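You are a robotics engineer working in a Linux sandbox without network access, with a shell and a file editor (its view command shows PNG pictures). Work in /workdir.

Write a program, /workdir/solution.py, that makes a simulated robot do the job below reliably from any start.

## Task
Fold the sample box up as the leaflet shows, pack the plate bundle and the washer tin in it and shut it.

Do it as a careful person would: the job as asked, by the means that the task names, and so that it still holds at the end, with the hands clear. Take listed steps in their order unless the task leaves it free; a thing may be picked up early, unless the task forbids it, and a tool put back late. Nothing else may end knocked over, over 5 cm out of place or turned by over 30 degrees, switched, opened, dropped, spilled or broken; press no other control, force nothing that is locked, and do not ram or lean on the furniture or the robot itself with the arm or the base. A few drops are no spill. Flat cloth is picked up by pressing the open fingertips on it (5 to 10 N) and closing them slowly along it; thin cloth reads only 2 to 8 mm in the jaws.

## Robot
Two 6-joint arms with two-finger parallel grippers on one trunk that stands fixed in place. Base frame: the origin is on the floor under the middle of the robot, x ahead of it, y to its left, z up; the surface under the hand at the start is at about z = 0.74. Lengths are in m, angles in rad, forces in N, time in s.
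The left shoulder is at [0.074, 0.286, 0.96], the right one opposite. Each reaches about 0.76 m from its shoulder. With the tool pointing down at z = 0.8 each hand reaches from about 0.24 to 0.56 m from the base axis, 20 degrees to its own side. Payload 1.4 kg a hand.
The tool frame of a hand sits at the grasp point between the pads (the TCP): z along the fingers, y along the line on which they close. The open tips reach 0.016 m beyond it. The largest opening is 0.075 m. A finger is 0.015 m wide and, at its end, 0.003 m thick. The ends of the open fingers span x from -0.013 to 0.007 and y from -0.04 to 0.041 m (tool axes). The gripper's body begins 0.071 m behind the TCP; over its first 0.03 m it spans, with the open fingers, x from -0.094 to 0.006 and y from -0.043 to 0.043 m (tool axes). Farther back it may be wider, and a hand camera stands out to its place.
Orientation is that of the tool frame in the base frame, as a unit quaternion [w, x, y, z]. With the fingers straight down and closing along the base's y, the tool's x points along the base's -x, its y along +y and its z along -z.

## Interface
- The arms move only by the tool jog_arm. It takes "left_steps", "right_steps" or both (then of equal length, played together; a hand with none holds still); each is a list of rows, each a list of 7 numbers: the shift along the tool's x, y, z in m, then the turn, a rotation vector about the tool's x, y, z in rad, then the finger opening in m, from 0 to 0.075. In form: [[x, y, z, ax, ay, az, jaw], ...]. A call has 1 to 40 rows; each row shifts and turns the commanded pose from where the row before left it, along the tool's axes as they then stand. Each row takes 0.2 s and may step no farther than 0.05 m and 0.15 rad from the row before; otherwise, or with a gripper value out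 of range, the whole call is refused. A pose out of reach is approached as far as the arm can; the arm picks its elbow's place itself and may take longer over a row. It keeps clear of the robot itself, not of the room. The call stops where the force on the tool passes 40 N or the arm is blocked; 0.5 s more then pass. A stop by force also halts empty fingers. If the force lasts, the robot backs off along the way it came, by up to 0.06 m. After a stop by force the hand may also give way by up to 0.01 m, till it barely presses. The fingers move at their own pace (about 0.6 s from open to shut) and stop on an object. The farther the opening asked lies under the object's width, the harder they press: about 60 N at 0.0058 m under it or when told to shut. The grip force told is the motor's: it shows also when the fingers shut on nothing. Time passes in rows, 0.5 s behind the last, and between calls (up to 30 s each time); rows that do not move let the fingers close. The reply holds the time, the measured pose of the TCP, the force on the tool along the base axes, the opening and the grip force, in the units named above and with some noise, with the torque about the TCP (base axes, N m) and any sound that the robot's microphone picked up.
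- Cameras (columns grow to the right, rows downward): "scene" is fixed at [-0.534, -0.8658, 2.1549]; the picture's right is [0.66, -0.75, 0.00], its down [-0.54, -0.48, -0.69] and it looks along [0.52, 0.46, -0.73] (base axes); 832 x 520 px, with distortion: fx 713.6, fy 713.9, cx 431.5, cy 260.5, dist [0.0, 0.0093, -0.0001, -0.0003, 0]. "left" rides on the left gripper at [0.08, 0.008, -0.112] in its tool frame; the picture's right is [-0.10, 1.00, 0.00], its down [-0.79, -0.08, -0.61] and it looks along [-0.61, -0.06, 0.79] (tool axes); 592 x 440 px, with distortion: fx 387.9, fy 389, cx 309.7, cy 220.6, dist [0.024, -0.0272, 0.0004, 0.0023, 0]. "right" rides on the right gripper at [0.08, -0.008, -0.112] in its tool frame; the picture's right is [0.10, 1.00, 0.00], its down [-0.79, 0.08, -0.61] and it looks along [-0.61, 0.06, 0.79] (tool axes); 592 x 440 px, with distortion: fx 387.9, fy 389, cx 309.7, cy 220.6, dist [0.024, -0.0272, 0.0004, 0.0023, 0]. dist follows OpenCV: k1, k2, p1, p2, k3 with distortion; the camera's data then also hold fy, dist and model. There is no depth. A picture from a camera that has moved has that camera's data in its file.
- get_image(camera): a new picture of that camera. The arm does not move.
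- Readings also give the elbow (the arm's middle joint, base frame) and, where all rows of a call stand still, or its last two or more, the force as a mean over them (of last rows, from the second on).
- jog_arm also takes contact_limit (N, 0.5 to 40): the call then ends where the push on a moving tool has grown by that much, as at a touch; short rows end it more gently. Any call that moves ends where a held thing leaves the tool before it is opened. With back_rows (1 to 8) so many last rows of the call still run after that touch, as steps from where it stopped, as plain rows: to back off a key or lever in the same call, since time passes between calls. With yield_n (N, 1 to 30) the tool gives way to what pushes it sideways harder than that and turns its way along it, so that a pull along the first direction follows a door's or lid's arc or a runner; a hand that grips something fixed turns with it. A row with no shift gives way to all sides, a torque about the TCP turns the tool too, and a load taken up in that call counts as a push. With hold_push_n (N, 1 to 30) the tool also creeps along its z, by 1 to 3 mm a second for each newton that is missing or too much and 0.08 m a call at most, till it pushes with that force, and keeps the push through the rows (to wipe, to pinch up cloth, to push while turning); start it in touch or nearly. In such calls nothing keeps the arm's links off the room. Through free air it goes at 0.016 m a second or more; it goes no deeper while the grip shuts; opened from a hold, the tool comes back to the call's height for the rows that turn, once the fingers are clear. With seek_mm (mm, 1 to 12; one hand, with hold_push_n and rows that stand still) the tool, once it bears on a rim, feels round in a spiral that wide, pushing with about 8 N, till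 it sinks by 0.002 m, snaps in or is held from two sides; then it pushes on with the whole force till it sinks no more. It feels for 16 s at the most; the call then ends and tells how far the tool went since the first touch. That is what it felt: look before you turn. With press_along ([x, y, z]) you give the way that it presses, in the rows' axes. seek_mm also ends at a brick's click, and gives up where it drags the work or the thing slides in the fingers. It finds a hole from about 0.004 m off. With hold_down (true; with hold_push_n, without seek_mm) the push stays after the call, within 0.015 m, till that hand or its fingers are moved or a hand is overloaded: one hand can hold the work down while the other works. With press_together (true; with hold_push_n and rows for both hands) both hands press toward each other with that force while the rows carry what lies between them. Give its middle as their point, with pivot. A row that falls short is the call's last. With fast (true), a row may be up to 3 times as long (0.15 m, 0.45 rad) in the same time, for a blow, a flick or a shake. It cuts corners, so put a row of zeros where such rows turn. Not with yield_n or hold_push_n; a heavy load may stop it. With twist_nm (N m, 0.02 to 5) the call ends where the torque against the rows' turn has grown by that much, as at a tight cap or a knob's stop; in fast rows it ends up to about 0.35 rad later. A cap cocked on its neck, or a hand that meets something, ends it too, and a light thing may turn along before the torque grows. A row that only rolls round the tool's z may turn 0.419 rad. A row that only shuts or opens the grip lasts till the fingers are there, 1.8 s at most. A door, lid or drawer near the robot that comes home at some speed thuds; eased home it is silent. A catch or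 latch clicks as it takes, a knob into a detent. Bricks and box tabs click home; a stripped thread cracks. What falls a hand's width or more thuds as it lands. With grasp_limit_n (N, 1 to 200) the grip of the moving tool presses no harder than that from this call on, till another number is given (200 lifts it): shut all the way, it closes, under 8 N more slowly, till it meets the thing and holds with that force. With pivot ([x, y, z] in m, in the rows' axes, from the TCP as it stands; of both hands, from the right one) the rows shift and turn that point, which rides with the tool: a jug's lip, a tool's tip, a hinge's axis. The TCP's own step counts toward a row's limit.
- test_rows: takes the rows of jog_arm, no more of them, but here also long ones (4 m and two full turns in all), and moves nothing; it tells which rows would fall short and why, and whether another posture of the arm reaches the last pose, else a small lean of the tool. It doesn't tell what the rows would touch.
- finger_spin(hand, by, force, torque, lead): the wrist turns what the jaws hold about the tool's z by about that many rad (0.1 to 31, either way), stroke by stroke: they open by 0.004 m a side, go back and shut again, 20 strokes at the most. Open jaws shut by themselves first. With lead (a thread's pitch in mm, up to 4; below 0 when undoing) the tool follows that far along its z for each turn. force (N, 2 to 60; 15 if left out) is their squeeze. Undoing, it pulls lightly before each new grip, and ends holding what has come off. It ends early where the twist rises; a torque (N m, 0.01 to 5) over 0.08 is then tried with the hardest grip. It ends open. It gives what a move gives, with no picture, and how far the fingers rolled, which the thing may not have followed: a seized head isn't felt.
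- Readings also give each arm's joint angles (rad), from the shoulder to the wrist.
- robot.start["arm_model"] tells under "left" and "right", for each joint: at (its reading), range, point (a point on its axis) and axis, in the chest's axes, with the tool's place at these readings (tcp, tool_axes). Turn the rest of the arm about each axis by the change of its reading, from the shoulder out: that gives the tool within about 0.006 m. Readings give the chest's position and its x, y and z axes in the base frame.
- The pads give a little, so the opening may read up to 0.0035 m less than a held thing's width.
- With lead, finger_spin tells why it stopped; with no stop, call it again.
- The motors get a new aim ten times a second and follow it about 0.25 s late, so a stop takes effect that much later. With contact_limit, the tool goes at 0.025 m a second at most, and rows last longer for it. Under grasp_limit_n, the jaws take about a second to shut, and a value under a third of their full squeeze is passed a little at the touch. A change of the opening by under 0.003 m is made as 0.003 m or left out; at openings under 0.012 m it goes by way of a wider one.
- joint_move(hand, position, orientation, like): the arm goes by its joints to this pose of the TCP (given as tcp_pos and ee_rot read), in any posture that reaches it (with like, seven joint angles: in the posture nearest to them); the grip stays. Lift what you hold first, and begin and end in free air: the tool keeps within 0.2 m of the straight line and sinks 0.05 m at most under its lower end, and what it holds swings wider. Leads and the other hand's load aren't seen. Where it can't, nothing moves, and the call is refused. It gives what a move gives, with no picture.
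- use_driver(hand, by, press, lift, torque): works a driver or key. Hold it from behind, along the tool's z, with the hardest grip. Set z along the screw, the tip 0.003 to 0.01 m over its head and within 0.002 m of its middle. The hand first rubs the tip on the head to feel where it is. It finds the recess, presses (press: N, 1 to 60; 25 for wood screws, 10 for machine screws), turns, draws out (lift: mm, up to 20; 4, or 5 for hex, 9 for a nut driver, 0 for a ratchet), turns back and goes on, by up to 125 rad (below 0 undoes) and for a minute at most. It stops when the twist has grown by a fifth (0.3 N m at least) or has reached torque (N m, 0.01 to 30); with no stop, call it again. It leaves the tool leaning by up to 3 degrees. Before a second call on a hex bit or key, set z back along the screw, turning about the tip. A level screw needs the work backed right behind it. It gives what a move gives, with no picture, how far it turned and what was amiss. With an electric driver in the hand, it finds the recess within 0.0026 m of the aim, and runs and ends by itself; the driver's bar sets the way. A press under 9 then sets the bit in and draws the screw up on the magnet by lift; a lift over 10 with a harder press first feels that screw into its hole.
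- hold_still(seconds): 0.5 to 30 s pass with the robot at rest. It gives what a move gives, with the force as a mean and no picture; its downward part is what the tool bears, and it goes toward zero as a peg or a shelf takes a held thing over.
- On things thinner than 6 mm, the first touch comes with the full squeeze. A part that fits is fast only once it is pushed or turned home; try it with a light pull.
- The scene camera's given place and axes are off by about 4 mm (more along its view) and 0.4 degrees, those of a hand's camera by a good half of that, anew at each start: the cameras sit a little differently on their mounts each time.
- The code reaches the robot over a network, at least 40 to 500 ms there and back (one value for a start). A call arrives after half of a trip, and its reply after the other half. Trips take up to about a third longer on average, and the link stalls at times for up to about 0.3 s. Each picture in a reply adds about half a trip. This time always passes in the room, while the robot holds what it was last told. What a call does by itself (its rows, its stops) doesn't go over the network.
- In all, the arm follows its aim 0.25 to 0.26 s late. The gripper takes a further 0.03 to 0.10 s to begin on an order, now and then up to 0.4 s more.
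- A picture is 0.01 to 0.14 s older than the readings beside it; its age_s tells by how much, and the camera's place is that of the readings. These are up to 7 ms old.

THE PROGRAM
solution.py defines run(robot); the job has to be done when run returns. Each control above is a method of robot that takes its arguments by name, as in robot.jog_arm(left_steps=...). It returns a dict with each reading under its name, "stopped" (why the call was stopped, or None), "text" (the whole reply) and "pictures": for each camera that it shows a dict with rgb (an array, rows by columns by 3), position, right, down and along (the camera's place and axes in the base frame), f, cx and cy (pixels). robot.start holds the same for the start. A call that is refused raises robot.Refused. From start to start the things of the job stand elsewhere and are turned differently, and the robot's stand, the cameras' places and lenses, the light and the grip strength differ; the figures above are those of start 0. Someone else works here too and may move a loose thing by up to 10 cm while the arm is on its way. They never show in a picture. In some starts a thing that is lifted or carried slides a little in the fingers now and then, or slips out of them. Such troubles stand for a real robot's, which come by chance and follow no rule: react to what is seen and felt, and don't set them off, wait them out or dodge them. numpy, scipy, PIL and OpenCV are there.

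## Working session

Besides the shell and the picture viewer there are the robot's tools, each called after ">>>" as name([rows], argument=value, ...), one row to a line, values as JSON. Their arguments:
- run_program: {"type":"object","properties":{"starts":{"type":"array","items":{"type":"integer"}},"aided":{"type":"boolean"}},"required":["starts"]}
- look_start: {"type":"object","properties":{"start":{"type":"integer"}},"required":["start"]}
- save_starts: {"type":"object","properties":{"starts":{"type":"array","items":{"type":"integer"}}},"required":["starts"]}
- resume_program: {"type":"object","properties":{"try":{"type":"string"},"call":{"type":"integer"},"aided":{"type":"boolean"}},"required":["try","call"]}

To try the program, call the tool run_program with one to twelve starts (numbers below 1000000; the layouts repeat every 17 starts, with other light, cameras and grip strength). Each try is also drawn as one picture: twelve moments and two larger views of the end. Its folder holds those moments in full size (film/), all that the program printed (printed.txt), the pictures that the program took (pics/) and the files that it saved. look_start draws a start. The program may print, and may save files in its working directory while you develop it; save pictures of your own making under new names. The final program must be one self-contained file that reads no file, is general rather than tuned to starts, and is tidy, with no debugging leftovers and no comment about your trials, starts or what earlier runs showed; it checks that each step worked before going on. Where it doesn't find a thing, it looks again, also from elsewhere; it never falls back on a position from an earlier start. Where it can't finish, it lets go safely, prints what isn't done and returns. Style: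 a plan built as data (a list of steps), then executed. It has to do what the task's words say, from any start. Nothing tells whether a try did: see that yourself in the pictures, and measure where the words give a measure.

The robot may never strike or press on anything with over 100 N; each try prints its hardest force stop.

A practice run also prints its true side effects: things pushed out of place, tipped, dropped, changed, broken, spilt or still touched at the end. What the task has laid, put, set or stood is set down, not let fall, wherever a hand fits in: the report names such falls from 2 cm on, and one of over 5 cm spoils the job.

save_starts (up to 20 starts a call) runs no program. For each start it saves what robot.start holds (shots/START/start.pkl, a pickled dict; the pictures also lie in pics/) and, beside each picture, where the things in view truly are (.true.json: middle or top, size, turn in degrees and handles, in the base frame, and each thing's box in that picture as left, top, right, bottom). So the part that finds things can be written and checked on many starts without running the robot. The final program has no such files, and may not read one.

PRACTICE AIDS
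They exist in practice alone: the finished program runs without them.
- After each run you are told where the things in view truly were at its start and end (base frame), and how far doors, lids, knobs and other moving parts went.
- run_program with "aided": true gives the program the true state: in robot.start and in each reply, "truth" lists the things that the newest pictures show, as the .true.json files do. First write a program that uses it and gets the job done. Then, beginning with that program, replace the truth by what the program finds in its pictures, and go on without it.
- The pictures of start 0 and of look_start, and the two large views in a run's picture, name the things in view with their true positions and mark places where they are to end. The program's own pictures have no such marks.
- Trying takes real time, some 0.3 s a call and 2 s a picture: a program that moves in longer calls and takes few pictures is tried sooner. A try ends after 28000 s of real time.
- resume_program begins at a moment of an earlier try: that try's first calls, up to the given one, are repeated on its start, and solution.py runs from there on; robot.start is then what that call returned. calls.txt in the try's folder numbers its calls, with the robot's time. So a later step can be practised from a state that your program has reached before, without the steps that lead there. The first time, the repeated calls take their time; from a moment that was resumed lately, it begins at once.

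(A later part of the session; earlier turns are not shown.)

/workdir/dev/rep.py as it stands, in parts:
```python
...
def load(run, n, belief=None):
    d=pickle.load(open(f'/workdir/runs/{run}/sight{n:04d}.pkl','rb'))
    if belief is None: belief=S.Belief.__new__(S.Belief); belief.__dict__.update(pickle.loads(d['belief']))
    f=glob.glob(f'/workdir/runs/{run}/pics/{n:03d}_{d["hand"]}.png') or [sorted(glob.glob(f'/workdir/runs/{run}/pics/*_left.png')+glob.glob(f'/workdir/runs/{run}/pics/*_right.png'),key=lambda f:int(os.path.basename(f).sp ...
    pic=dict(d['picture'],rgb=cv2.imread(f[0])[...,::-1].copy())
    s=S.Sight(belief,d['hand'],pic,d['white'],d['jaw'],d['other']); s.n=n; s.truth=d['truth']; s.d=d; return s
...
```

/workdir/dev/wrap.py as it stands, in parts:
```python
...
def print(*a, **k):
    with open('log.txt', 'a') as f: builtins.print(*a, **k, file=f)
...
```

```bash
cd /workdir; cat dev/fold.py dev/pack.py dev/e35.py
```

```text
def on_panel(pl, name, along, out, depth=0.0, angles={}):
    """A point given from a crease's middle (depth: toward the inner face), with some creases at other angles."""
    p = PANELS[name]
    return apply(panel_poses({**pl.angles, **angles})[name], p.hinge + along * crease_axis(name) + out * p.out + depth * Z)

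def panel_axes(pl, name, angles={}):
    R = panel_poses({**pl.angles, **angles})[name][:3, :3]
    return R @ crease_axis(name), R @ PANELS[name].out, R @ Z

def width(name):
    p = PANELS[name]
    return 0.057 if name == 'inner wall' else ((p.outline - p.hinge[:2]) @ p.out[:2]).max()

LEANS = np.arange(-0.7, 0.75, 0.1)
MOMENT = 0.2

SLOW = 0.0035

def landing(key, height=0.07):
    """Keys that set the fingers down gently at a key."""
    free = key._replace(force=NONE)
    return [free._replace(point=key.point + height * Z), free._replace(point=key.point + 0.01 * Z), free._replace(step=SLOW), key]

def edge_stances(out, swivels=(-0.1, 0, 0.1)):
    found, costs = stances(out, LEANS, swivels)
    return found, costs + 30 * np.maximum(0, found[:, 2, 0] - 0.35)

def hold_stroke(point, force=22, on='base', jaw=0.05, angles={}):
    keys = landing(Key(point, jaw, -force * Z))
    return Stroke(keys[:-1] + [keys[-1]._replace(angles=angles)], *stances(X, LEANS, np.arange(0, 3.1, 0.2)), (on,))

def upright_stroke(pl, name, along, force=14):
    """Pinches a wall, sets it upright and presses the box down by it."""
    shape = {name: 90}; point = on_panel(pl, name, along, width(name) - 0.022, 0, shape)
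    keys = [Key(point + 0.065 * Z, 0.06), Key(point, 0.06), Key(point, 0.03), Key(point, 0.015), Key(point, 0.001, angles=shape), Key(point, 0.001, angles=shape),
            Key(point, 0.001, -force * Z, angles=shape)]
    return Stroke(keys, *stances(PANELS[name].out, LEANS), (name,))

def lift_keys(pl, name, along, shape, end, push, lift, lean, jaw, side, follow=0.0):
    axis, out = crease_axis(name), PANELS[name].out; L = width(name)
    sink = on_panel(pl, name, along, L, -0.0015, shape(0))[2]
    def key(a, r, force, step=0.005):
        return Key(on_panel(pl, name, along, r, -0.0015, shape(a)) - sink * Z, jaw, force, side * out, (follow * np.radians(a) - lean) * axis, shape(a), step)
    def load(a, share):
        _, o, n = panel_axes(pl, name, shape(a)); return -push * o + lift * share * n
    keys = landing(key(0, L + 0.009, -3 * Z, 0.02)) + [key(0, L, -2 * Z - push * out)]
    keys += [key(s * end, L, load(s * end, min(1, 2.5 * s)), step) for s, step in ((0.1, 0.003), (0.4, 0.006), (0.7, 0.006), (1, 0.006))]
    keys += [key(0.7 * end, L, load(0.7 * end, 0.3), 0.012), key(0.4 * end, L, load(0.4 * end, 0), 0.012), key(0.35 * end, L + 0.015, NONE, 0.012)]
    return keys + [keys[-1]._replace(point=keys[-1].point + 0.05 * Z)]

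def pry_strokes(pl, name, edge, along, end=35):
    """Holds a narrow panel down and lifts the rest of the blank by the opposite edge."""
    shape = lambda a: {name: a, 'held': name}
    keys = lift_keys(pl, edge, along, shape, end, 6, 2.0, 0.15, 0.045, 1, 0.6)
    lifter = Stroke(keys, *edge_stances(PANELS[edge].out), (edge, PANELS[edge].parent))
    return lifter, hold_stroke(on_panel(pl, name, -along, 0.021, 0.0015, shape(0)), 22, name, 0.03, shape(end))

def hoist_strokes(pl, name, handle, along, spot, end=48):
    """Holds a panel down and lifts the rest of the blank by a panel that stands up."""
    shape = lambda a: {name: a, 'held': name}
    thick = 0.0096 if handle == 'front wall' else CARD
    def grip(a, depth=0.024): return on_panel(pl, handle, along, width(handle) - depth, (thick - CARD) / 2, shape(a))
    def key(a, jaw, share=0.0, depth=0.024, step=0.008):
        way = (grip(a + 1) - grip(a)) / np.radians(1)
        turn = panel_poses({**pl.angles, **shape(a)})[handle][:3, :3] @ rot(-np.pi / 2 * crease_axis(handle))
        return Key(grip(a, depth), jaw, share * (0.25 * way / (way @ way) + 0.4 * Z), NONE, rotvec(turn), shape(a), step)
    shut = thick - 0.002
    keys = [key(0, 0.04, depth=-0.04, step=0.02), key(0, 0.04, step=0.02)] + [key(0, shut)] * 3
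    keys += [key(s * end, shut, share) for s, share in ((0.35, 1), (0.7, 1), (1, 0.7), (0.65, 0.3), (0.3, 0))]
    keys += [key(0.3 * end, 0.04), key(0.3 * end, 0.04), key(0.3 * end, 0.04, depth=-0.04, step=0.02)]
    lifter = Stroke(keys, *stances(PANELS[handle].out, LEANS), (handle, 'wall top', 'inner wall'))
    return lifter, hold_stroke(on_panel(pl, name, *spot, 0.0015, shape(0)), 20, name, 0.03, shape(end))

def sweep_keys(pl, name, along, shape, angles, lever, lean, jaws, side):
    axis, out = crease_axis(name), PANELS[name].out; L = width(name); keys = []
    for i, a in enumerate(angles):
        _, o, n = panel_axes(pl, name, shape(a)); slope = np.arctan2(o[2], o @ out) % (2 * np.pi)
        edge = on_panel(pl, name, along, L, -0.0015, shape(a))
        tilt = np.interp(slope, [1.6, 2.2], [lean, 0])
        overlap = np.interp(slope, [0.4, 1.0, 1.6], [0.008, 0.015, 0.013])
        way = -o if slope + tilt > np.pi / 2 else rot(-tilt * axis) @ -Z
        lift = (0.1 + 0.12 * a / 135) / lever
        push = np.interp(slope, [0.6, 1.3], [0.2 / lever, 0])
        key = Key(np.maximum(edge + overlap * way, [-1, -1, 0]), np.interp(a, *jaws), -push * o + lift * n, side * out, -tilt * axis, shape(a), 0.007)
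        if i == 0:
            low = key.point * [1, 1, 0]
            keys += landing(key._replace(point=low + 0.012 * out, force=-2 * Z, step=0.02))
            key = key._replace(point=low, force=-Z - push * out, step=0.005)
        keys.append(key)
    return keys

def panel_stroke(pl, name, along, end, start):
    keys = sweep_keys(pl, name, along, lambda a: {name: a}, [start] + list(np.linspace(max(20, start + 10), end, 11)), width(name), 0.2, ([70, 125], [0.045, 0.02]), 1)
    return Stroke(keys, *edge_stances(PANELS[name].out), (name, PANELS[name].parent))

def ear_stroke(pl, name, end=150):
    axis, _, inward = panel_axes(pl, name, {name: 0}); upward = np.sign(axis[2])
    def key(a, F, depth=-0.0055, dz=0):
        point = on_panel(pl, name, -0.017 * upward, 0.043, depth, {name: a}); point[2] = min(point[2], 0.016) + dz
        return Key(point, 0.0, F * panel_axes(pl, name, {name: a})[2] * [1, 1, 0], NONE, np.radians(np.clip(a, 0, 120) - 90) * 0.85 * upward * Z, {name: a}, 0.01)
    a0 = min(pl.angles[name], 90)
    keys = [key(a0, 0, -0.028, 0.06), key(a0, 0, -0.028)] + [key(a, 3.0 if a < 45 else 1.2) for a in np.linspace(a0 + 10, end, 9)]
    keys += [key(end * 0.58, 0, -0.014), key(end * 0.58, 0, -0.014, 0.06)]
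    found, costs = stances(X, [-0.3, -0.15, 0, 0.15, 0.3], (-0.4, -0.2, 0, 0.2, 0.4), [-0.15, 0, 0.15])
    ahead = found[:, :, 0] @ PANELS[name].out < 0
    costs = costs + 6 * np.maximum(0, -(rot(keys[0].tilt) @ found)[:, :, 2] @ (inward * [1, 1, 0]))
    return Stroke(keys, found[ahead], costs[ahead], (name, PANELS[name].parent))

def front_shape(a):
    bend = max(a - 90, 0) / 2
    return {'front wall': a - 2 * bend, 'wall top': bend, 'inner wall': bend}

FRONT = ('inner wall', 'wall top', 'front wall', 'left front ear', 'right front ear')

def front_stroke(pl, way):
    name = 'inner wall'; out = PANELS[name].out; shape = front_shape; along = -0.042 * way
    keys = sweep_keys(pl, name, along, shape, [10, 22, 35, 50, 65, 80, 90], 0.117, 0.45, ([25, 80], [0, 0.055]), -1)
    def roll(a, F, jaw=None):
        p = on_panel(pl, name, along, 0.037, -0.0015, shape(a)); p[2] = max(p[2], 0.03)
        return Key(p, jaw or p[1] + 0.088, np.array(F, float), -out, NONE, shape(a), 0.007)
    keys += [roll(120, (0, 3, -1.7), 0.055), roll(140, (0, 2.4, -3), 0.055), roll(160, (0, 1.5, -4.2), 0.055), roll(180, (0, 0, -5.5), 0.055)]
    keys += [roll(200, (0, -1, -5.5)), roll(220, (0, -1, -4)), roll(240, (0, -1, -2)), roll(255, (0, 0, 0))]
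    found, costs = stances(out, (-0.42, 0.42), (-0.08, 0, 0.08))
    used = (found[:, 2, 0] > 0) & (found[:, 0, 0] * way > 0)
    return Stroke(keys, found[used], costs[used], FRONT)

def pair(pl, options, box=None, quiet=False):
    """options: [(hand, stroke, hold)]"""
    t = time.time(); best = (np.inf,)
    for h, st, hs in options:
        cost, R = pl.choose({h: st, OTHER[h]: hs}, box)
        if cost < best[0]: best = cost, h, st, hs, R
    cost, h, st, hs, R = best; o = OTHER[h]
    if quiet: return cost
    print('pair', h, 'cost %.2f' % cost, R[h][:, 2], R[h][:, 0], 'hold', hs.keys[-1].point * 1000, R[o][:, 2], R[o][:, 0], 'time %.1f' % (time.time() - t))
    if cost > 100: raise Failure('no stance')
    return h, o, st, pl.aims(R[h], st.keys), pl.aims(R[o], hs.keys)


def lid_shape(a): return {'back wall': min(a, 90), 'lid': max(a - 90, 0)}

def raise_stroke(pl, wing, end=50):
    along = 0.0 * crease_axis(wing)[1]
    def grip(a, depth=0.022): return on_panel(pl, wing, along, width(wing) - depth, 0, {**lid_shape(a), wing: 95})
    def key(a, jaw, share=0.0, depth=0.022, step=0.012):
        way = (grip(a + 1) - grip(a)) / np.radians(1)
        cant = 0.087 * crease_axis(wing)
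        return Key(grip(a, depth), jaw, share * 0.25 * way / (way @ way), NONE, rotvec(rot(np.radians(a - 25) * crease_axis('lid')) @ rot(cant)), {**lid_shape(a), wing: 95}, step)
    keys = [key(0, 0.075, depth=-0.04, step=0.02), key(0, 0.075, step=0.02)] + [key(0, 0.03), key(0, 0.001), key(0, 0.001)]
    keys += [key(a, 0.001, 1) for a in np.linspace(12, end, 4)] + [key(a, 0.001) for a in (0.7 * end, 0.45 * end)]
    keys += [key(0.45 * end, 0.04), key(0.45 * end, 0.075), key(0.45 * end, 0.075, depth=-0.04, step=0.02)]
    return Stroke(keys, *stances(PANELS[wing].out, LEANS), (wing,))

def front_hold(pl, along, force=8, angles={}):
    point = on_panel(pl, 'front wall', along, width('front wall') - 0.022, 0.0033)
    keys = [Key(point + 0.065 * Z, 0.04), Key(point, 0.04), Key(point, 0.02), Key(point, 0.007), Key(point, 0.007), Key(point, 0.007, -force * Z, angles=angles)]
    return Stroke(keys, *stances(Y, LEANS), FRONT)

def shut_stroke(pl, end=130):
    keys = []; a0 = pl.angles['back wall'] + pl.angles['lid']
    for i, a in enumerate(np.r_[a0, np.linspace(a0 + 10, end, 10)]):
        shape = lid_shape(a); _, o, n = panel_axes(pl, 'lid', shape)
        edge = on_panel(pl, 'lid', 0, width('lid') + 0.0015, -0.0015, shape)
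        tilt = np.interp(a, [90, 130], [0.3, 0]) ; way = -o if np.radians(a) + tilt > np.pi / 2 else rot(-tilt * X) @ -Z
        key = Key(edge + 0.022 * way + 0.003 * Y * (a < 150), 0.0, np.interp(a, [80, 100, 150], [0.8, 1.6, 1.0]) * n - np.interp(a, [30, 70], [1.5, 0]) * o, NONE, -tilt * X, shape, 0.012)
        if i == 0:
            keys += [key._replace(point=key.point + 0.02 * Y + z * Z, force=NONE, angles={}, step=0.02) for z in (0.09, 0)]
        keys.append(key)
    keys += [k._replace(force=NONE) for k in keys[-3:4:-2]]
    keys += [keys[-1]._replace(point=keys[-1].point + [0, 0.04, 0.02], angles={'back wall': 50, 'lid': 22})]
    return Stroke(keys, *stances(Y, LEANS, (-0.2, 0, 0.2)), ('lid', 'flap'))

def pokes(way, slopes, sideways=(-0.5, -0.25, 0, 0.25, 0.5)):
    """Orientations that point along a level way, this far from straight down, turned to the side and rolled."""
    grid = np.array([(s, w, r) for s in slopes for w in sideways for r in np.arange(0, 6.28, 0.5236)])
    z = np.sin(grid[:, :1]) * (rot(grid[:, 1:2] * Z) @ way) - np.cos(grid[:, :1]) * Z
    return frame(z, Z) @ rot(grid[:, 2:] * Z), (grid[:, 0] - np.mean(slopes)) ** 2 + 0.5 * grid[:, 1] ** 2

def prop_stroke(pl):
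    def key(a, force, away=0.0):
        shape = {'back wall': a}; n = panel_axes(pl, 'back wall', shape)[2]
        return Key(on_panel(pl, 'back wall', 0, 0.044, -0.003, shape) + away * Y, 0.0, force * n, NONE, NONE, shape, 0.01)
    a0 = pl.angles['back wall']; first = key(a0, 0, 0.05)._replace(step=0.02)
    keys = [first._replace(point=first.point + [0, 0.04, 0.05]), first, key(a0, 0, 0.005)] + [key(a, f) for a, f in zip(np.linspace(a0, 92, 4)[1:], (2, 2.5, 3))]
    return Stroke(keys, *pokes(-Y, (0.8, 0.95, 1.1)), ('base',))

def tuck_stroke(pl):
    l0, f0 = pl.angles['lid'], pl.angles['flap']
    def key(lid, flap, push, away=0.0):
        shape = {'back wall': 90, 'lid': lid, 'flap': flap}; n = panel_axes(pl, 'flap', shape)[2]
        return Key(on_panel(pl, 'flap', 0, 0.028, -0.0035 - away, shape), 0.0, push * n, NONE, NONE, shape, 0.01)
    keys = [key(l0, f0, 0, 0.045)._replace(step=0.02), key(l0, f0, 0, 0.005)]
    keys += [key(l0 + (79 - l0) * s, f0 + (107 - f0) * t, push) for s, t, push in ((0.12, 0.2, 1.5), (0.27, 0.5, 3), (0.42, 0.8, 4.2), (0.57, 1, 5), (0.72, 1, 5), (0.86, 1, 5), (1, 1, 5))]
    last = keys[-1]._replace(force=NONE, angles={'back wall': 90, 'lid': 79, 'flap': 96})
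    keys += [last._replace(point=last.point + [0, -0.012, 0.01]), last._replace(point=last.point + [0, -0.025, 0.05])]
    top = np.array([0, -0.05, 0.0595]); shut = {'back wall': 90, 'lid': 90, 'flap': 90}
    keys += [last._replace(point=top + 0.05 * Z), Key(top, 0.0, -3 * Z, NONE, NONE, shut, 0.006), Key(top, 0.0, -10 * Z, NONE, NONE, shut), Key(top, 0.0, NONE, NONE, NONE, shut), Key(top + 0.07 * Z, 0.0, NONE, NONE, NONE, shut)]
    return Stroke(keys, *pokes(Y, (0.7, 0.8, 0.9), (-0.3, 0, 0.3)), ('base',))
WATCH = ['back wall', 'lid', 'flap', 'left wing', 'right wing', 'left back ear', 'right back ear']
def pack(pl, name, spot, axis, wide):
    rig = pl.rig; h = 'right'; t = things(rig.robot.get_image(camera='scene'))[name]; B = rig.belief.box()
    off = rig.offset; c = np.array([t['centre'][0] + off[0], t['centre'][1] + off[1], TABLE]); yaw = np.radians(t['yaw'])
    best = (np.inf,)
    for turn in ([0] if name[0] == 'p' else np.arange(0, 3.1, 0.4)):
        item = inv(B) @ pose(rot((yaw + turn) * Z), c); p = item[:3, 3] + 0.003 * Z
        pick = Stroke([Key(p + 0.08 * Z, 0.075), Key(p + 0.02 * Z, 0.075), Key(p, 0.075, step=0.006)], *stances(item[:3, 1], LEANS), ('base',))
        for S, cost, _ in zip(*pl.rate(h, pick, B, 6)):
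            for way in (1, -1):
                R = rot((np.arctan2(axis[1], axis[0]) - np.arctan2(item[1, 1], item[0, 1]) + (way < 0) * np.pi) * Z) @ S; q = np.r_[spot, 0.0065]
                put = Stroke([Key(q + 0.1 * Z, wide - 0.01), Key(q + 0.012 * Z, wide - 0.01), Key(q, wide - 0.01, step=0.004), Key(q, wide + 0.012), Key(q + 0.1 * Z, wide + 0.012)], R[None], np.zeros(1), ('base',))
                total = cost + pl.rate(h, put, B)[1][0]
                if total < best[0]: best = total, pl.aims(S, pick.keys), pl.aims(R, put.keys)
    print(name, 'cost %.2f' % best[0]); _, A, P = best
    pl.travel(h, A[0]); rig.robot.hold_still(seconds=1); rig.move({h: A[1:]}); where(rig, h); w = rig.grip(h, 0.0, 8, grasp_limit_n=60); print('  width %.1f' % (w * 1000))
    rig.move({h: [A[0]._replace(jaw=0.0)]}); r = rig.robot.hold_still(seconds=1); print('  weight', r['right_contact_force'], r['right_grip_width']); rig.robot.get_image(camera=h)
    P = [a._replace(jaw=0.0) for a in P[:3]] + P[3:]
    pl.travel(h, P[0]); where(rig, h); rig.move({h: P[1:3]}); where(rig, h); rig.grip(h, P[3].jaw, 5); rig.move({h: P[4:]}, grasp_limit_n=200)
    t = things(rig.robot.get_image(camera=h)).get(name); print('  lies', t and (apply(inv(B), np.array(t['centre']) + np.r_[off[:2], 0]) * 1000, t['yaw']))
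def lid_key(pl, a, push=None):
    shape = lid_shape(a); _, o, n = panel_axes(pl, 'lid', shape)
    edge = on_panel(pl, 'lid', 0.025, width('lid') + 0.0015, -0.0015, shape)
    tilt = np.interp(a, [90, 130], [0.3, 0]); way = -o if np.radians(a) + tilt > np.pi / 2 else rot(-tilt * X) @ -Z
    push = np.interp(a, [80, 100, 150], [0.8, 1.6, 1.2]) if push is None else push
    return Key(edge + np.interp(a, [120, 150], [0.022, 0.035]) * way + 0.003 * Y * (a < 150), 0.0, push * n - np.interp(a, [30, 70], [1.5, 0]) * o, NONE, -tilt * X, shape, 0.012)

def flap_key(pl, a, flap, push, away=0.0):
    shape = {**lid_shape(a), 'flap': flap}; n = panel_axes(pl, 'flap', shape)[2]
    return Key(on_panel(pl, 'flap', -0.02, 0.031, -0.0035 - away, shape), 0.0, push * n, NONE, NONE, shape, 0.008)

def run(robot):
    rig = restore(robot, '/workdir/runs/064_start11/state338.pkl'); pl = planner(rig, 0.66); h, o = 'right', 'left'
    a0 = pl.angles['back wall'] + pl.angles['lid']; f0 = pl.angles['flap']; first = lid_key(pl, a0)
    keys = [first._replace(point=first.point + 0.02 * Y + z * Z, force=NONE, angles={}, step=0.02) for z in (0.09, 0)] + [first] + [lid_key(pl, a) for a in np.linspace(a0 + 10, 122, 10)]
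    steps = [(135, f0, 0, 0.04), (150, f0, 0, 0.02), (150, f0, 0, 0.003), (152, 85, 2, 0), (154, 106, 4, 0), (159, 106, 4, 0), (164, 106, 4, 0), (167, 106, 4, 0)]
    L = [lid_key(pl, s[0]) for s in steps]; F = [flap_key(pl, *s) for s in steps]
    L += [lid_key(pl, 169, 2), lid_key(pl, 175, 2.5), lid_key(pl, 181, 3), lid_key(pl, 181, 10), lid_key(pl, 181, 0)]
    last = F[-1]._replace(force=NONE); F += [last._replace(point=last.point + [0, -0.02, 0.012])] + [last._replace(point=last.point + [0, -0.04, 0.03], angles=k.angles) for k in L[-4:]]
    L = [k._replace(angles=f.angles) for k, f in zip(L, F)]
    found, costs = stances(Y, LEANS, (-0.2, 0, 0.2))
    S, c, _ = pl.rate(h, Stroke(keys, found, costs, ('lid', 'flap')), rig.belief.box())
    cost, R = pl.choose({h: Stroke(L, S, c, ('lid', 'flap')), o: Stroke(F, *pokes(Y, (0.7, 0.8, 0.9), (-0.5, -0.25, 0, 0.25, 0.5)), ('base',))}, together=True); print('cost', cost, R[h][:, 2], R[o][:, 2], R[o][:, 0])
    if robot is R0: return
    A = pl.aims(R[h], keys); pl.travel(h, A[0]); rig.move({h: A[1:]}); pq(rig, h)
    unpinch(rig, o); sync(pl, (o, 'scene')); L, F = pl.aims(R[h], L), pl.aims(R[o], F)
    pl.travel(o, F[0]); save(rig)
    for l, f in zip(L, F): rig.move({h: [l], o: [f]}); pq(rig, o); where(rig, h)
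    save(rig); rig.move({h: [L[-1]._replace(pose=up(L[-1].pose, 0.06))]}); pq(rig, o); rig.robot.hold_still(seconds=20); pq(rig, o); save(rig)
```

```bash
cd /workdir; cat dev/ops.py dev/e31.py dev/e32.py dev/e33.py dev/e34.py dev/e36.py; ls runs | tail -5; ls shots
```

```text
def shifted(aims, d): return [a._replace(pose=pose(p=d) @ a.pose) for a in aims]

def touch_down(rig, h, aims, rest):
    """Sets the fingers down; returns the further aims, moved to the height that was felt."""
    rig.move({h: aims}); dz = rig.miss(h)[2]; print('  down %s %.1f' % (h[0], dz * 1000))
    return shifted(rest, np.clip(dz, -0.004, 0.004) * Z)

def let_go(rig, o, H):
    rig.move({o: [H[2], H[0]]})

def where(rig, h, label=''):
    B = inv(rig.belief.box()); a = rig.aim[h]
    print('  %.0fs' % rig.reading['time'], label, h[0], 'aim', apply(B @ a.pose, a.at) * 1000, 'miss', B[:3, :3] @ rig.miss(h) * 1000, 'F', B[:3, :3] @ rig.reading[h + '_contact_force'], 'w %.1f' % (rig.reading[h + '_grip_width'] * 1000), 'lag %.0fmm %.0fdeg' % tuple(np.linalg.norm(as_vector(inv(rig.sent[h]) @ read_pose(rig.reading, h)).reshape(2, 3), axis=1) * [1000, 57.3]))

def drag(pl, goal, spots={'left': (0, -0.06), 'right': (0, 0.22)}, N=9):
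    rig = pl.rig; M = inv(rig.belief.box()) @ rig.belief.box(np.array(goal)); st = {}
    for h, p in spots.items():
        p = np.r_[p, CARD]; d = apply(M, p) - p; d = d * 1.15 + 0.003 * unit(d); t = rotvec(M[:3, :3])
        keys = landing(Key(p, 0.05, -N * Z))
        keys += [Key(p + d * s, 0.05, -N * Z + 0.55 * N * unit(d) * f, tilt=t * s, step=0.008) for s, f in ((0, 1), (1, 1), (1, 0))] + [Key(p + d + z * Z, 0.05, tilt=t) for z in (0.004, 0.07)]
        st[h] = Stroke(keys, *stances(X, LEANS, np.arange(0, 3.1, 0.3)), ('base',))
    cost, R = pl.choose(st); A = {h: pl.aims(R[h], st[h].keys) for h in st}; print('drag cost %.2f' % cost)
    for h in A: pl.travel(h, A[h][0])
    rig.move({h: A[h][1:4] for h in A}); rig.move({h: A[h][4:] for h in A}); sync(pl, ('scene',), 'dragged'); print('  left', (np.array(goal) - rig.belief.x[:3]) * [1000, 1000, 57.3])

def take_places(pl, h, o, A, H):
    rig = pl.rig
    try: pl.travel(h, A[0]); pl.travel(o, H[0])
    except Failure:
        try: print('  other first'); pl.travel(o, H[0]); pl.travel(h, A[0])
        except Failure: print('  via park'); pl.travel(o, PARK[o]); pl.travel(h, A[0]); pl.travel(o, H[0])
    rig.move({o: H[1:]}); where(rig, o, 'hold')

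def pry(pl, options):
    rig = pl.rig; print('--- pry')
    h, o, st, A, H = pair(pl, options); take_places(pl, h, o, A, H)
    A = touch_down(rig, h, A[1:4], A); rig.move({h: A[4:5]}); where(rig, h, 'edge')
    rig.move({h: A[5:9]}); where(rig, h, 'up'); peek(rig); rig.robot.hold_still(seconds=7)
    rig.move({h: A[9:]}); let_go(rig, o, H); sync(pl, (h, o, 'scene'), 'free')

def peek(rig, cam='scene'): print('   #%d' % (rig.robot.n + 1), {short(k): v['now'] for k, v in things(rig.robot.get_image(camera=cam)).items() if abs(v.get('now', 0)) > 1.5 and k.startswith('sample')})

def hoist(pl, name, grips):
    rig = pl.rig; print('--- hoist', name)
    h, o, st, A, H = pair(pl, [(h, *hoist_strokes(pl, name, *g)) for h in SIDE for g in grips]); take_places(pl, h, o, A, H)
    rig.move({h: A[1:5]}); where(rig, h, 'grip %.1f' % rig.reading[h + '_finger_force'])
    rig.move({h: A[5:8]}); where(rig, h, 'up'); peek(rig); rig.robot.hold_still(seconds=7)
    rig.move({h: A[8:]}); let_go(rig, o, H); sync(pl, (h, o, 'scene'), 'free')

def fold_panel(pl, h, name, along, end, spots, hold=2, probe=()):
    rig = pl.rig; print('---', name); st = panel_stroke(pl, name, along, end, min(pl.angles[name], 40))
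    h, o, st, A, H = pair(pl, [(h, st, hold_stroke(np.array([x, y, CARD]), on=on, angles={name: end})) for x, y, on in spots]); take_places(pl, h, o, A, H)
    A = touch_down(rig, h, A[1:4], A); i = 4
    for j in [4 + k for k in probe] + [len(A) - 1]:
        rig.move({h: A[i:j + 1]}); where(rig, h); sync(pl, (h,), 'want %.0f' % st.keys[j].angles[name]); i = j + 1
    rig.robot.hold_still(seconds=hold)
    back = [a._replace(force=NONE) for a in A[-2:-4:-1]]
    rig.move({h: back + [back[-1]._replace(pose=up(back[-1].pose, 0.06))]}); let_go(rig, o, H); sync(pl, (h, 'scene'), 'free')

def fold_ear(pl, h, name, spot, on, hold=2):
    rig = pl.rig; print('---', name)
    h, o, st, A, H = pair(pl, [(h, ear_stroke(pl, name), hold_stroke(np.array(spot), 12, on))]); take_places(pl, h, o, A, H)
    rig.move({h: A[1:5]}); where(rig, h); peek(rig, h); rig.move({h: A[5:-2]}); rig.robot.hold_still(seconds=hold); where(rig, h); peek(rig, h)
    rig.move({h: A[-2:]}); let_go(rig, o, H); sync(pl, (h, 'scene'), 'free')

def unpinch(rig, o):
    a = rig.aim[o]._replace(force=NONE); rig.move({o: [a]}); rig.grip(o, 0.04); a = a._replace(jaw=0.04); rig.move({o: [a._replace(pose=up(a.pose, 0.065))]})

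def roll_front(pl, h='left'):
    rig = pl.rig; print('--- roll')
    h, o, st, A, H = pair(pl, [(h, front_stroke(pl, way), upright_stroke(pl, 'left side', 0.045, 10)) for way in (1, -1)]); take_places(pl, h, o, A, H)
    A = touch_down(rig, h, A[1:4], A); rig.move({h: A[4:11]}); pk(rig, h, 'up'); rig.move({h: A[11:14]}); pk(rig, h, 'over'); save(rig)
    unpinch(rig, o); sync(pl, (h,))
    side = upright_stroke(pl, 'right side', -0.045, 12); cost, R = pl.choose({o: side}); print('cost', cost); H = pl.aims(R[o], side.keys)
    pl.travel(o, H[0]); rig.move({o: H[1:]}); pk(rig, h, 'held'); save(rig)
    for a in A[14:]: rig.move({h: [a]}); pk(rig, h, '')
    save(rig); rig.grip(h, 0.0, 8, grasp_limit_n=12); pk(rig, h, 'light')
    a = A[-1]; T = pose(p=rig.tips(h) - apply(a.pose, END)) @ a.pose; T = up(T, TABLE + 0.058 - apply(T, HEEL)[2])
    for F in (3, 10, 17, 24): rig.move({h: [Aim(T, 0.0, -F * Z, HEEL, 0.005)]}); pk(rig, h, 'press')
    save(rig); rig.move({h: [Aim(T, 0.0, NONE, HEEL)]}); rig.grip(h, 0.03, 5); pk(rig, h, 'open'); save(rig)
def nudge(pl, h, name, along):
    rig = pl.rig; st = upright_stroke(pl, name, along, 0); cost, R = pl.choose({h: st}); A = pl.aims(R[h], st.keys); print('nudge cost %.2f' % cost)
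    pl.travel(h, A[0]); rig.move({h: A[1:]}); where(rig, h); peek(rig, h); rig.move({h: [A[2], A[1], A[0]]}); sync(pl, (h, 'scene'))

def pk(rig, h, label):
    t = things(rig.robot.get_image(camera=h)); B = inv(rig.belief.box()); a = rig.aim[h]
    print('#%d' % rig.robot.n, label, apply(B, rig.tips(h, a.at)) * 1000, 'F', B[:3, :3] @ rig.reading[h + '_contact_force'], 'w%.0f' % (1000 * rig.reading[h + '_grip_width']), [t.get(tname(n), {}).get('now') for n in WATCH], 'grip %.0f' % rig.reading[h + '_finger_force'])
WATCH = ['front wall', 'wall top', 'inner wall', 'left side', 'right side']
def pq(rig, h, label=''):
    B = inv(rig.belief.box()); t = things(rig.robot.get_image(camera='scene')); t.update(things(rig.robot.get_image(camera=h)))
    print('#%d' % rig.robot.n, label, apply(B, rig.tips(h)) * 1000, 'miss', B[:3, :3] @ rig.miss(h) * 1000, 'F', B[:3, :3] @ rig.reading[h + '_contact_force'], [t.get(tname(n), {}).get('now') for n in WATCH], t.get('sample box', {}).get('tilt'))
WATCH = ['back wall', 'lid', 'flap', 'left wing', 'right wing', 'left back ear', 'right back ear']
def pq(rig, h, label=''):
    B = inv(rig.belief.box()); t = things(rig.robot.get_image(camera='scene')); t.update(things(rig.robot.get_image(camera=h)))
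    print('#%d' % rig.robot.n, label, apply(B, rig.tips(h)) * 1000, 'miss', B[:3, :3] @ rig.miss(h) * 1000, 'F', B[:3, :3] @ rig.reading[h + '_contact_force'], [t.get(tname(n), {}).get('now') for n in WATCH], t.get('sample box', {}).get('tilt'))
def run(robot):
    rig = restore(robot, '/workdir/runs/060_start11/state292.pkl'); pl = planner(rig, 0.66)
    h, o, st, A, H = pair(pl, [('right', raise_stroke(pl, w), front_hold(pl, a)) for w in ('right wing',) for a in (-0.03, 0.03)]); take_places(pl, h, o, A, H)
    rig.move({h: A[1:9]}); pq(rig, h, 'up'); rig.robot.hold_still(seconds=2)
    rig.move({h: A[9:]}); sync(pl, (h, o, 'scene')); save(rig)
    st = shut_stroke(pl); cost, R = pl.choose({h: st}); A = pl.aims(R[h], st.keys); print('cost', cost)
    pl.travel(h, A[0]); rig.move({h: A[1:6]}); pq(rig, h); rig.move({h: A[6:9]}); pq(rig, h); rig.move({h: A[9:12]}); pq(rig, h); save(rig)
    unpinch(rig, o); pl.angles.update(st.keys[11].angles); pl.travel(o, PARK[o]); save(rig)
    for a in A[12:]: rig.move({h: [a]}); pq(rig, h)
    save(rig)
    for F in (5, 12, 20): rig.move({h: [A[-1]._replace(force=-F * Z)] * 2}); pq(rig, h, F)
    rig.move({h: [A[-1]._replace(force=NONE), A[-1]._replace(force=NONE, pose=up(A[-1].pose, 0.1))]}); pq(rig, h); rig.robot.hold_still(seconds=8); pq(rig, h); save(rig)
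WATCH = ['back wall', 'lid', 'flap', 'left wing', 'right wing', 'left back ear', 'right back ear']
def pack(pl, name, spot, axis, wide):
    rig = pl.rig; h = 'right'; t = things(rig.robot.get_image(camera='scene'))[name]; B = rig.belief.box()
    off = rig.offset; c = np.array([t['centre'][0] + off[0], t['centre'][1] + off[1], TABLE]); yaw = np.radians(t['yaw'])
    best = (np.inf,)
    for turn in ([0] if name[0] == 'p' else np.arange(0, 3.1, 0.4)):
        item = inv(B) @ pose(rot((yaw + turn) * Z), c); p = item[:3, 3] + 0.003 * Z
        pick = Stroke([Key(p + 0.08 * Z, 0.075), Key(p + 0.02 * Z, 0.075), Key(p, 0.075, step=0.006)], *stances(item[:3, 1], LEANS), ('base',))
        for S, cost, _ in zip(*pl.rate(h, pick, B, 6)):
            for way in (1, -1):
                R = rot((np.arctan2(axis[1], axis[0]) - np.arctan2(item[1, 1], item[0, 1]) + (way < 0) * np.pi) * Z) @ S; q = np.r_[spot, 0.0065]
                put = Stroke([Key(q + 0.1 * Z, wide - 0.01), Key(q + 0.012 * Z, wide - 0.01), Key(q, wide - 0.01, step=0.004), Key(q, wide + 0.012), Key(q + 0.1 * Z, wide + 0.012)], R[None], np.zeros(1), ('base',))
                total = cost + pl.rate(h, put, B)[1][0]
                if total < best[0]: best = total, pl.aims(S, pick.keys), pl.aims(R, put.keys)
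    print(name, 'cost %.2f' % best[0]); _, A, P = best
    pl.travel(h, A[0]); rig.robot.hold_still(seconds=1); rig.move({h: A[1:]}); where(rig, h); w = rig.grip(h, 0.0, 8, grasp_limit_n=35); print('  width %.1f' % (w * 1000))
    rig.move({h: [A[0]._replace(jaw=0.0)]}); r = rig.robot.hold_still(seconds=1); print('  weight', r['right_contact_force'], r['right_grip_width']); rig.robot.get_image(camera=h)
    P = [a._replace(jaw=0.0) for a in P[:3]] + P[3:]
    pl.travel(h, P[0]); where(rig, h); rig.move({h: P[1:3]}); where(rig, h); rig.grip(h, P[3].jaw, 5); rig.move({h: P[4:]}, grasp_limit_n=200)
    t = things(rig.robot.get_image(camera=h)).get(name); print('  lies', t and (apply(inv(B), np.array(t['centre']) + np.r_[off[:2], 0]) * 1000, t['yaw']))
def run(robot):
    rig = restore(robot, '/workdir/runs/060_start11/state292.pkl'); pl = planner(rig, 0.66)
    pl.travel('left', PARK['left'])
    pack(pl, 'plate bundle', (0.03, 0.015), X, 0.047); save(rig); pack(pl, 'washer tin', (-0.035, 0.015), Y, 0.054); sync(pl, ('right', 'scene')); save(rig)
    h, o, st, A, H = pair(pl, [('right', raise_stroke(pl, w), front_hold(pl, a)) for w in ('right wing',) for a in (-0.03, 0.03)]); take_places(pl, h, o, A, H)
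    rig.move({h: A[1:9]}); rig.robot.hold_still(seconds=4)
    rig.move({h: A[9:]}); sync(pl, (h, o, 'scene')); save(rig)
    st = shut_stroke(pl); cost, R = pl.choose({h: st}); A = pl.aims(R[h], st.keys); print('cost', cost)
    pl.travel(h, A[0]); rig.move({h: A[1:12]}); pq(rig, h); rig.robot.hold_still(seconds=6); pq(rig, h); save(rig)
    unpinch(rig, o); pq(rig, h); pl.angles.update(st.keys[11].angles); pl.travel(o, PARK[o]); sync(pl, ('scene', h)); save(rig)
    A = pl.aims(R[h], st.keys)
    for a in A[12:]: rig.move({h: [a]}); pq(rig, h)
    save(rig)
    for F in (5, 12, 20): rig.move({h: [A[-1]._replace(force=-F * Z)] * 2}); pq(rig, h, F)
    rig.move({h: [A[-1]._replace(force=NONE), A[-1]._replace(force=NONE, pose=up(A[-1].pose, 0.1))]}); pq(rig, h); rig.robot.hold_still(seconds=8); pq(rig, h); save(rig)

def run(robot):
    rig = restore(robot, '/workdir/runs/063_start11/state273.pkl'); pl = planner(rig, 0.66)
    hoist(pl, 'right wing', [('left side', 0.035, (b, 0.021)) for b in (0.02, -0.01)]); save(rig)
    fold_panel(pl, 'right', 'right wing', 0, 168, [(-0.02, 0.17, 'lid')], 6, (1, 3)); save(rig)
    pl.travel('left', PARK['left'])
    pack(pl, 'plate bundle', (0.03, 0.015), X, 0.047); save(rig); pack(pl, 'washer tin', (-0.035, 0.015), Y, 0.054); sync(pl, ('right', 'scene')); save(rig)
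    h, o, st, A, H = pair(pl, [('right', raise_stroke(pl, 'right wing'), front_hold(pl, a, 8, lid_shape(120))) for a in (-0.055, -0.03, 0.03, 0.055)]); take_places(pl, h, o, A, H)
    rig.move({h: A[1:9]}); rig.robot.hold_still(seconds=4)
    rig.move({h: A[9:]}); sync(pl, (h, o, 'scene')); save(rig)
def run(robot):
    rig = restore(robot, '/workdir/runs/064_start11/state338.pkl'); pl = planner(rig, 0.66); h, o = 'right', 'left'
    st = shut_stroke(pl, 122); cost, R = pl.choose({h: st}); A = pl.aims(R[h], st.keys); print('cost', cost)
    pl.travel(h, A[0]); rig.move({h: A[1:13]}); pq(rig, h); rig.robot.hold_still(seconds=6)
    rig.move({h: A[13:]}); sync(pl, (h, o, 'scene')); save(rig)
    prop = prop_stroke(pl); cost, R = pl.choose({h: prop}); P = pl.aims(R[h], prop.keys); print('prop', cost, R[h][:, 2])
    pl.travel(h, P[0]); rig.move({h: P[1:]}); pq(rig, h); sync(pl, (h, o, 'scene')); save(rig)
    unpinch(rig, o); sync(pl, (o, 'scene')); st = tuck_stroke(pl); cost, R = pl.choose({o: st}); A = pl.aims(R[o], st.keys); print('tuck', cost, R[o][:, 2], R[o][:, 0])
    pl.travel(o, A[0]); save(rig)
    for a in A[1:]:
        level = a.force * [1, 1, 0]
        rig.move({o: [a], h: [P[-1]._replace(force=P[-1].force - level)]}); pq(rig, o)
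    save(rig); rig.move({h: [P[-1]._replace(force=NONE), P[1]]}); pq(rig, o); rig.robot.hold_still(seconds=15); pq(rig, o); save(rig)
WATCH = ['left side', 'left front ear', 'left back ear', 'front wall', 'back wall']
def run(robot):
    rig = restore(robot, '/workdir/runs/036_start11/state043.pkl'); pl = planner(rig, 0.66); name = 'left side'
    st = panel_stroke(pl, name, -0.03, 140, pl.angles[name])
    h, o, st, A, H = pair(pl, [('left', st, hold_stroke(np.array([x, y, CARD]), on=on, angles={name: 140})) for x, y, on in [(0.02,0.11,'back wall'),(0.02,0.06,'base')]]); take_places(pl, h, o, A, H)
    A = touch_down(rig, h, A[1:4], A); rig.move({h: A[4:]}); pk(rig, h, 'swept'); save(rig)
    B = rig.belief.box()[:3, :3]; n = B @ panel_axes(pl, name, {name: 155})[2]
    for F in (8, 14, 20, 28):
        rig.move({h: [A[-1]._replace(force=F * n)]}); rig.robot.hold_still(seconds=3); pk(rig, h, F); where(rig, h)
    rig.robot.hold_still(seconds=4)
    back = [a._replace(force=NONE) for a in A[-1:-4:-1]]
    rig.move({h: back + [back[-1]._replace(pose=up(back[-1].pose, 0.06))]}); let_go(rig, o, H); sync(pl, (h, 'scene'), 'free'); save(rig)
068_start11
068_start15
068_start3
068_start7
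068_start9
0
1
10
11
12
13
14
15
16
2
3
4
5
6
7
8
9
```

View /workdir/start0/pics/000_scene.png

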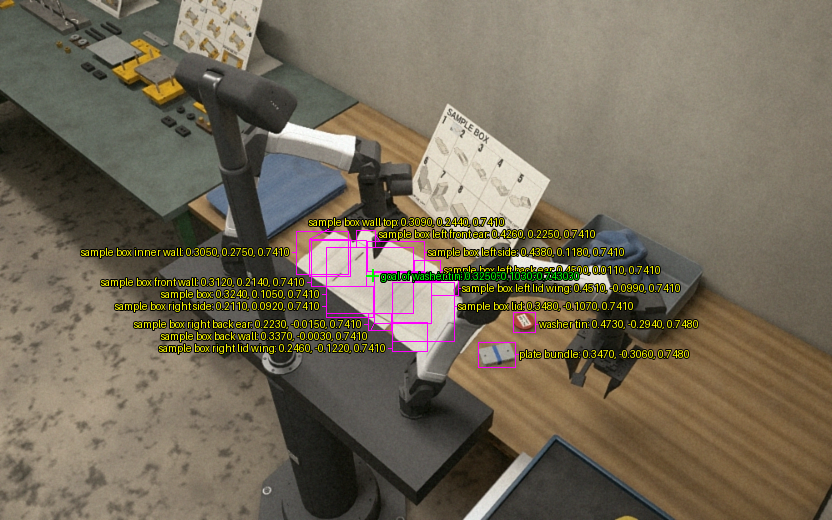

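```bash
cd /workdir; ls v | head -50; ls runs/068_start11; cat runs/068_start11/log.txt | tail -30; cat dev/o1.py; python3 - <<'E'
import json
t=json.load(open('shots/11/pics/000_scene.true.json'))
print(type(t), t.keys() if isinstance(t,dict) else len(t))
for x in (t['things'] if isinstance(t,dict) else t): print({k:v for k,v in x.items() if k not in ('box',)})
E
```

```text
a.png
b.png
leaf.png
m.png
map.png
rect.png
scenes0.png
scenes1.png
scenes2.png
sight0004.pkl
sight0005.pkl
sight0007.pkl
sight0008.pkl
sight0011.pkl
sight0012.pkl
sight0014.pkl
sight0015.pkl
sight0017.pkl
sight0018.pkl
sight0020.pkl
sight0021.pkl
calls.txt
film
film.png
map.png
pics
printed.txt
sight0004.pkl
sight0005.pkl
sight0007.pkl
sight0008.pkl
solution.py
from rep import *
ims=[]
for run in sys.argv[1:]:
    ns=numbers(run); b=load(run,ns[-1]).belief; ss=[load(run,n,b) for n in ns[:4]]; e=eyes_for(b); t=time.time()
    for s in ss: e.rig.robot.truth.update(s.truth)
    e.rig.robot.fresh=e.rig.robot.truth
    for s in e.find_blank(ss): e.register(s)
    e.spot_items(ss); e.room.draw(ss,b.box()); S.report(e.rig,e.room,run); S.report_items(e.rig,e.room); print('edge',e.room.edge,time.time()-t); S.save_map(e.room,'/workdir/v/map.png')
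    ims+=[overlay(s) for s in ss]+[cv2.resize(cv2.imread('/workdir/v/map.png'),(592,440),interpolation=0)]
sheet(ims,5,w=390)
<class 'dict'> dict_keys(['time_s', 'things'])
{'name': 'sample box', 'centre': [0.434, 0.087, 0.741], 'size': [0.173, 0.163, 0.003], 'yaw': -180.0, 'tilt': 0, 'foot_top_z': [0.74, 0.743]}
{'name': 'plate bundle', 'centre': [0.375, -0.301, 0.748], 'size': [0.08, 0.047, 0.016], 'yaw': -54.0, 'tilt': 0, 'foot_top_z': [0.74, 0.756]}
{'name': 'sample box inside', 'top': [0.434, 0.085, 0.743], 'size': [0.146, 0.126], 'yaw': -180.0}
{'name': 'washer tin', 'centre': [0.567, -0.323, 0.748], 'size': [0.054, 0.054, 0.016], 'yaw': -119.0, 'tilt': 0, 'foot_top_z': [0.74, 0.756]}
{'name': 'folded work shirt', 'centre': [0.49, 0.546, 0.769], 'size': [0.286, 0.372, 0.02], 'yaw': -89.0, 'tilt': 0, 'foot_top_z': [0.76, 0.779]}
{'name': 'sample box inner wall', 'centre': [0.434, 0.257, 0.741], 'handles': [[0.434, 0.277, 0.741]], 'moves': 'turns', 'axis': [1.0, 0.0, 0.0], 'pivot': [0.434, 0.23, 0.741], 'now': -0.0, 'shut_open': [90.0, 0.0]}
{'name': 'sample box right front ear', 'centre': [0.32, 0.194, 0.741], 'handles': [[0.324, 0.217, 0.741]], 'moves': 'turns', 'axis': [1.0, 0.0, 0.0], 'pivot': [0.319, 0.165, 0.741], 'now': -0.0, 'shut_open': [90.0, 0.0]}
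{'name': 'folded work shirt', 'centre': [0.507, 0.551, 0.749], 'size': [0.286, 0.372, 0.02], 'yaw': -91.0, 'tilt': 0, 'foot_top_z': [0.736, 0.762]}
{'name': 'sample box wall top', 'centre': [0.434, 0.227, 0.741], 'moves': 'turns', 'axis': [1.0, 0.0, 0.0], 'pivot': [0.434, 0.224, 0.741], 'now': -0.0, 'shut_open': [90.0, 0.0]}
{'name': 'sample box front wall', 'centre': [0.434, 0.196, 0.741], 'moves': 'turns', 'axis': [1.0, 0.0, 0.0], 'pivot': [0.434, 0.169, 0.741], 'now': -0.0, 'shut_open': [90.0, 0.0]}
{'name': 'top tool cabinet drawer', 'centre': [-0.1, -0.717, 0.872], 'handles': [[-0.1, -0.554, 0.912]], 'moves': 'slides', 'axis': [0.0, 1.0, 0.0], 'now': 0.0, 'shut_open': [0.0, 0.375]}
{'name': 'sample box lid flap', 'centre': [0.435, -0.226, 0.741], 'handles': [[0.435, -0.242, 0.741]], 'moves': 'turns', 'axis': [-1.0, 0.0, 0.0], 'pivot': [0.435, -0.203, 0.741], 'now': 0.0, 'shut_open': [90.0, 0.0]}
{'name': 'sample box right side', 'centre': [0.32, 0.087, 0.741], 'moves': 'turns', 'axis': [0.0, 1.0, 0.0], 'pivot': [0.348, 0.087, 0.741], 'now': -0.0, 'shut_open': [90.0, 0.0]}
{'name': 'sample box left front ear', 'centre': [0.548, 0.195, 0.741], 'handles': [[0.537, 0.217, 0.741]], 'moves': 'turns', 'axis': [1.0, 0.0, 0.0], 'pivot': [0.549, 0.165, 0.741], 'now': -0.0, 'shut_open': [90.0, 0.0]}
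{'name': 'second tool cabinet drawer', 'centre': [-0.1, -0.717, 0.779], 'handles': [[-0.1, -0.554, 0.819]], 'moves': 'slides', 'axis': [0.0, 1.0, 0.0], 'now': 0.0, 'shut_open': [0.0, 0.375]}
{'name': 'sample box right lid wing', 'centre': [0.331, -0.13, 0.741], 'handles': [[0.314, -0.143, 0.741]], 'moves': 'turns', 'axis': [0.0, 1.0, 0.0], 'pivot': [0.353, -0.127, 0.741], 'now': 0.0, 'shut_open': [90.0, 0.0]}cat: runs/068_start11/log.txt: No such file or directory
```

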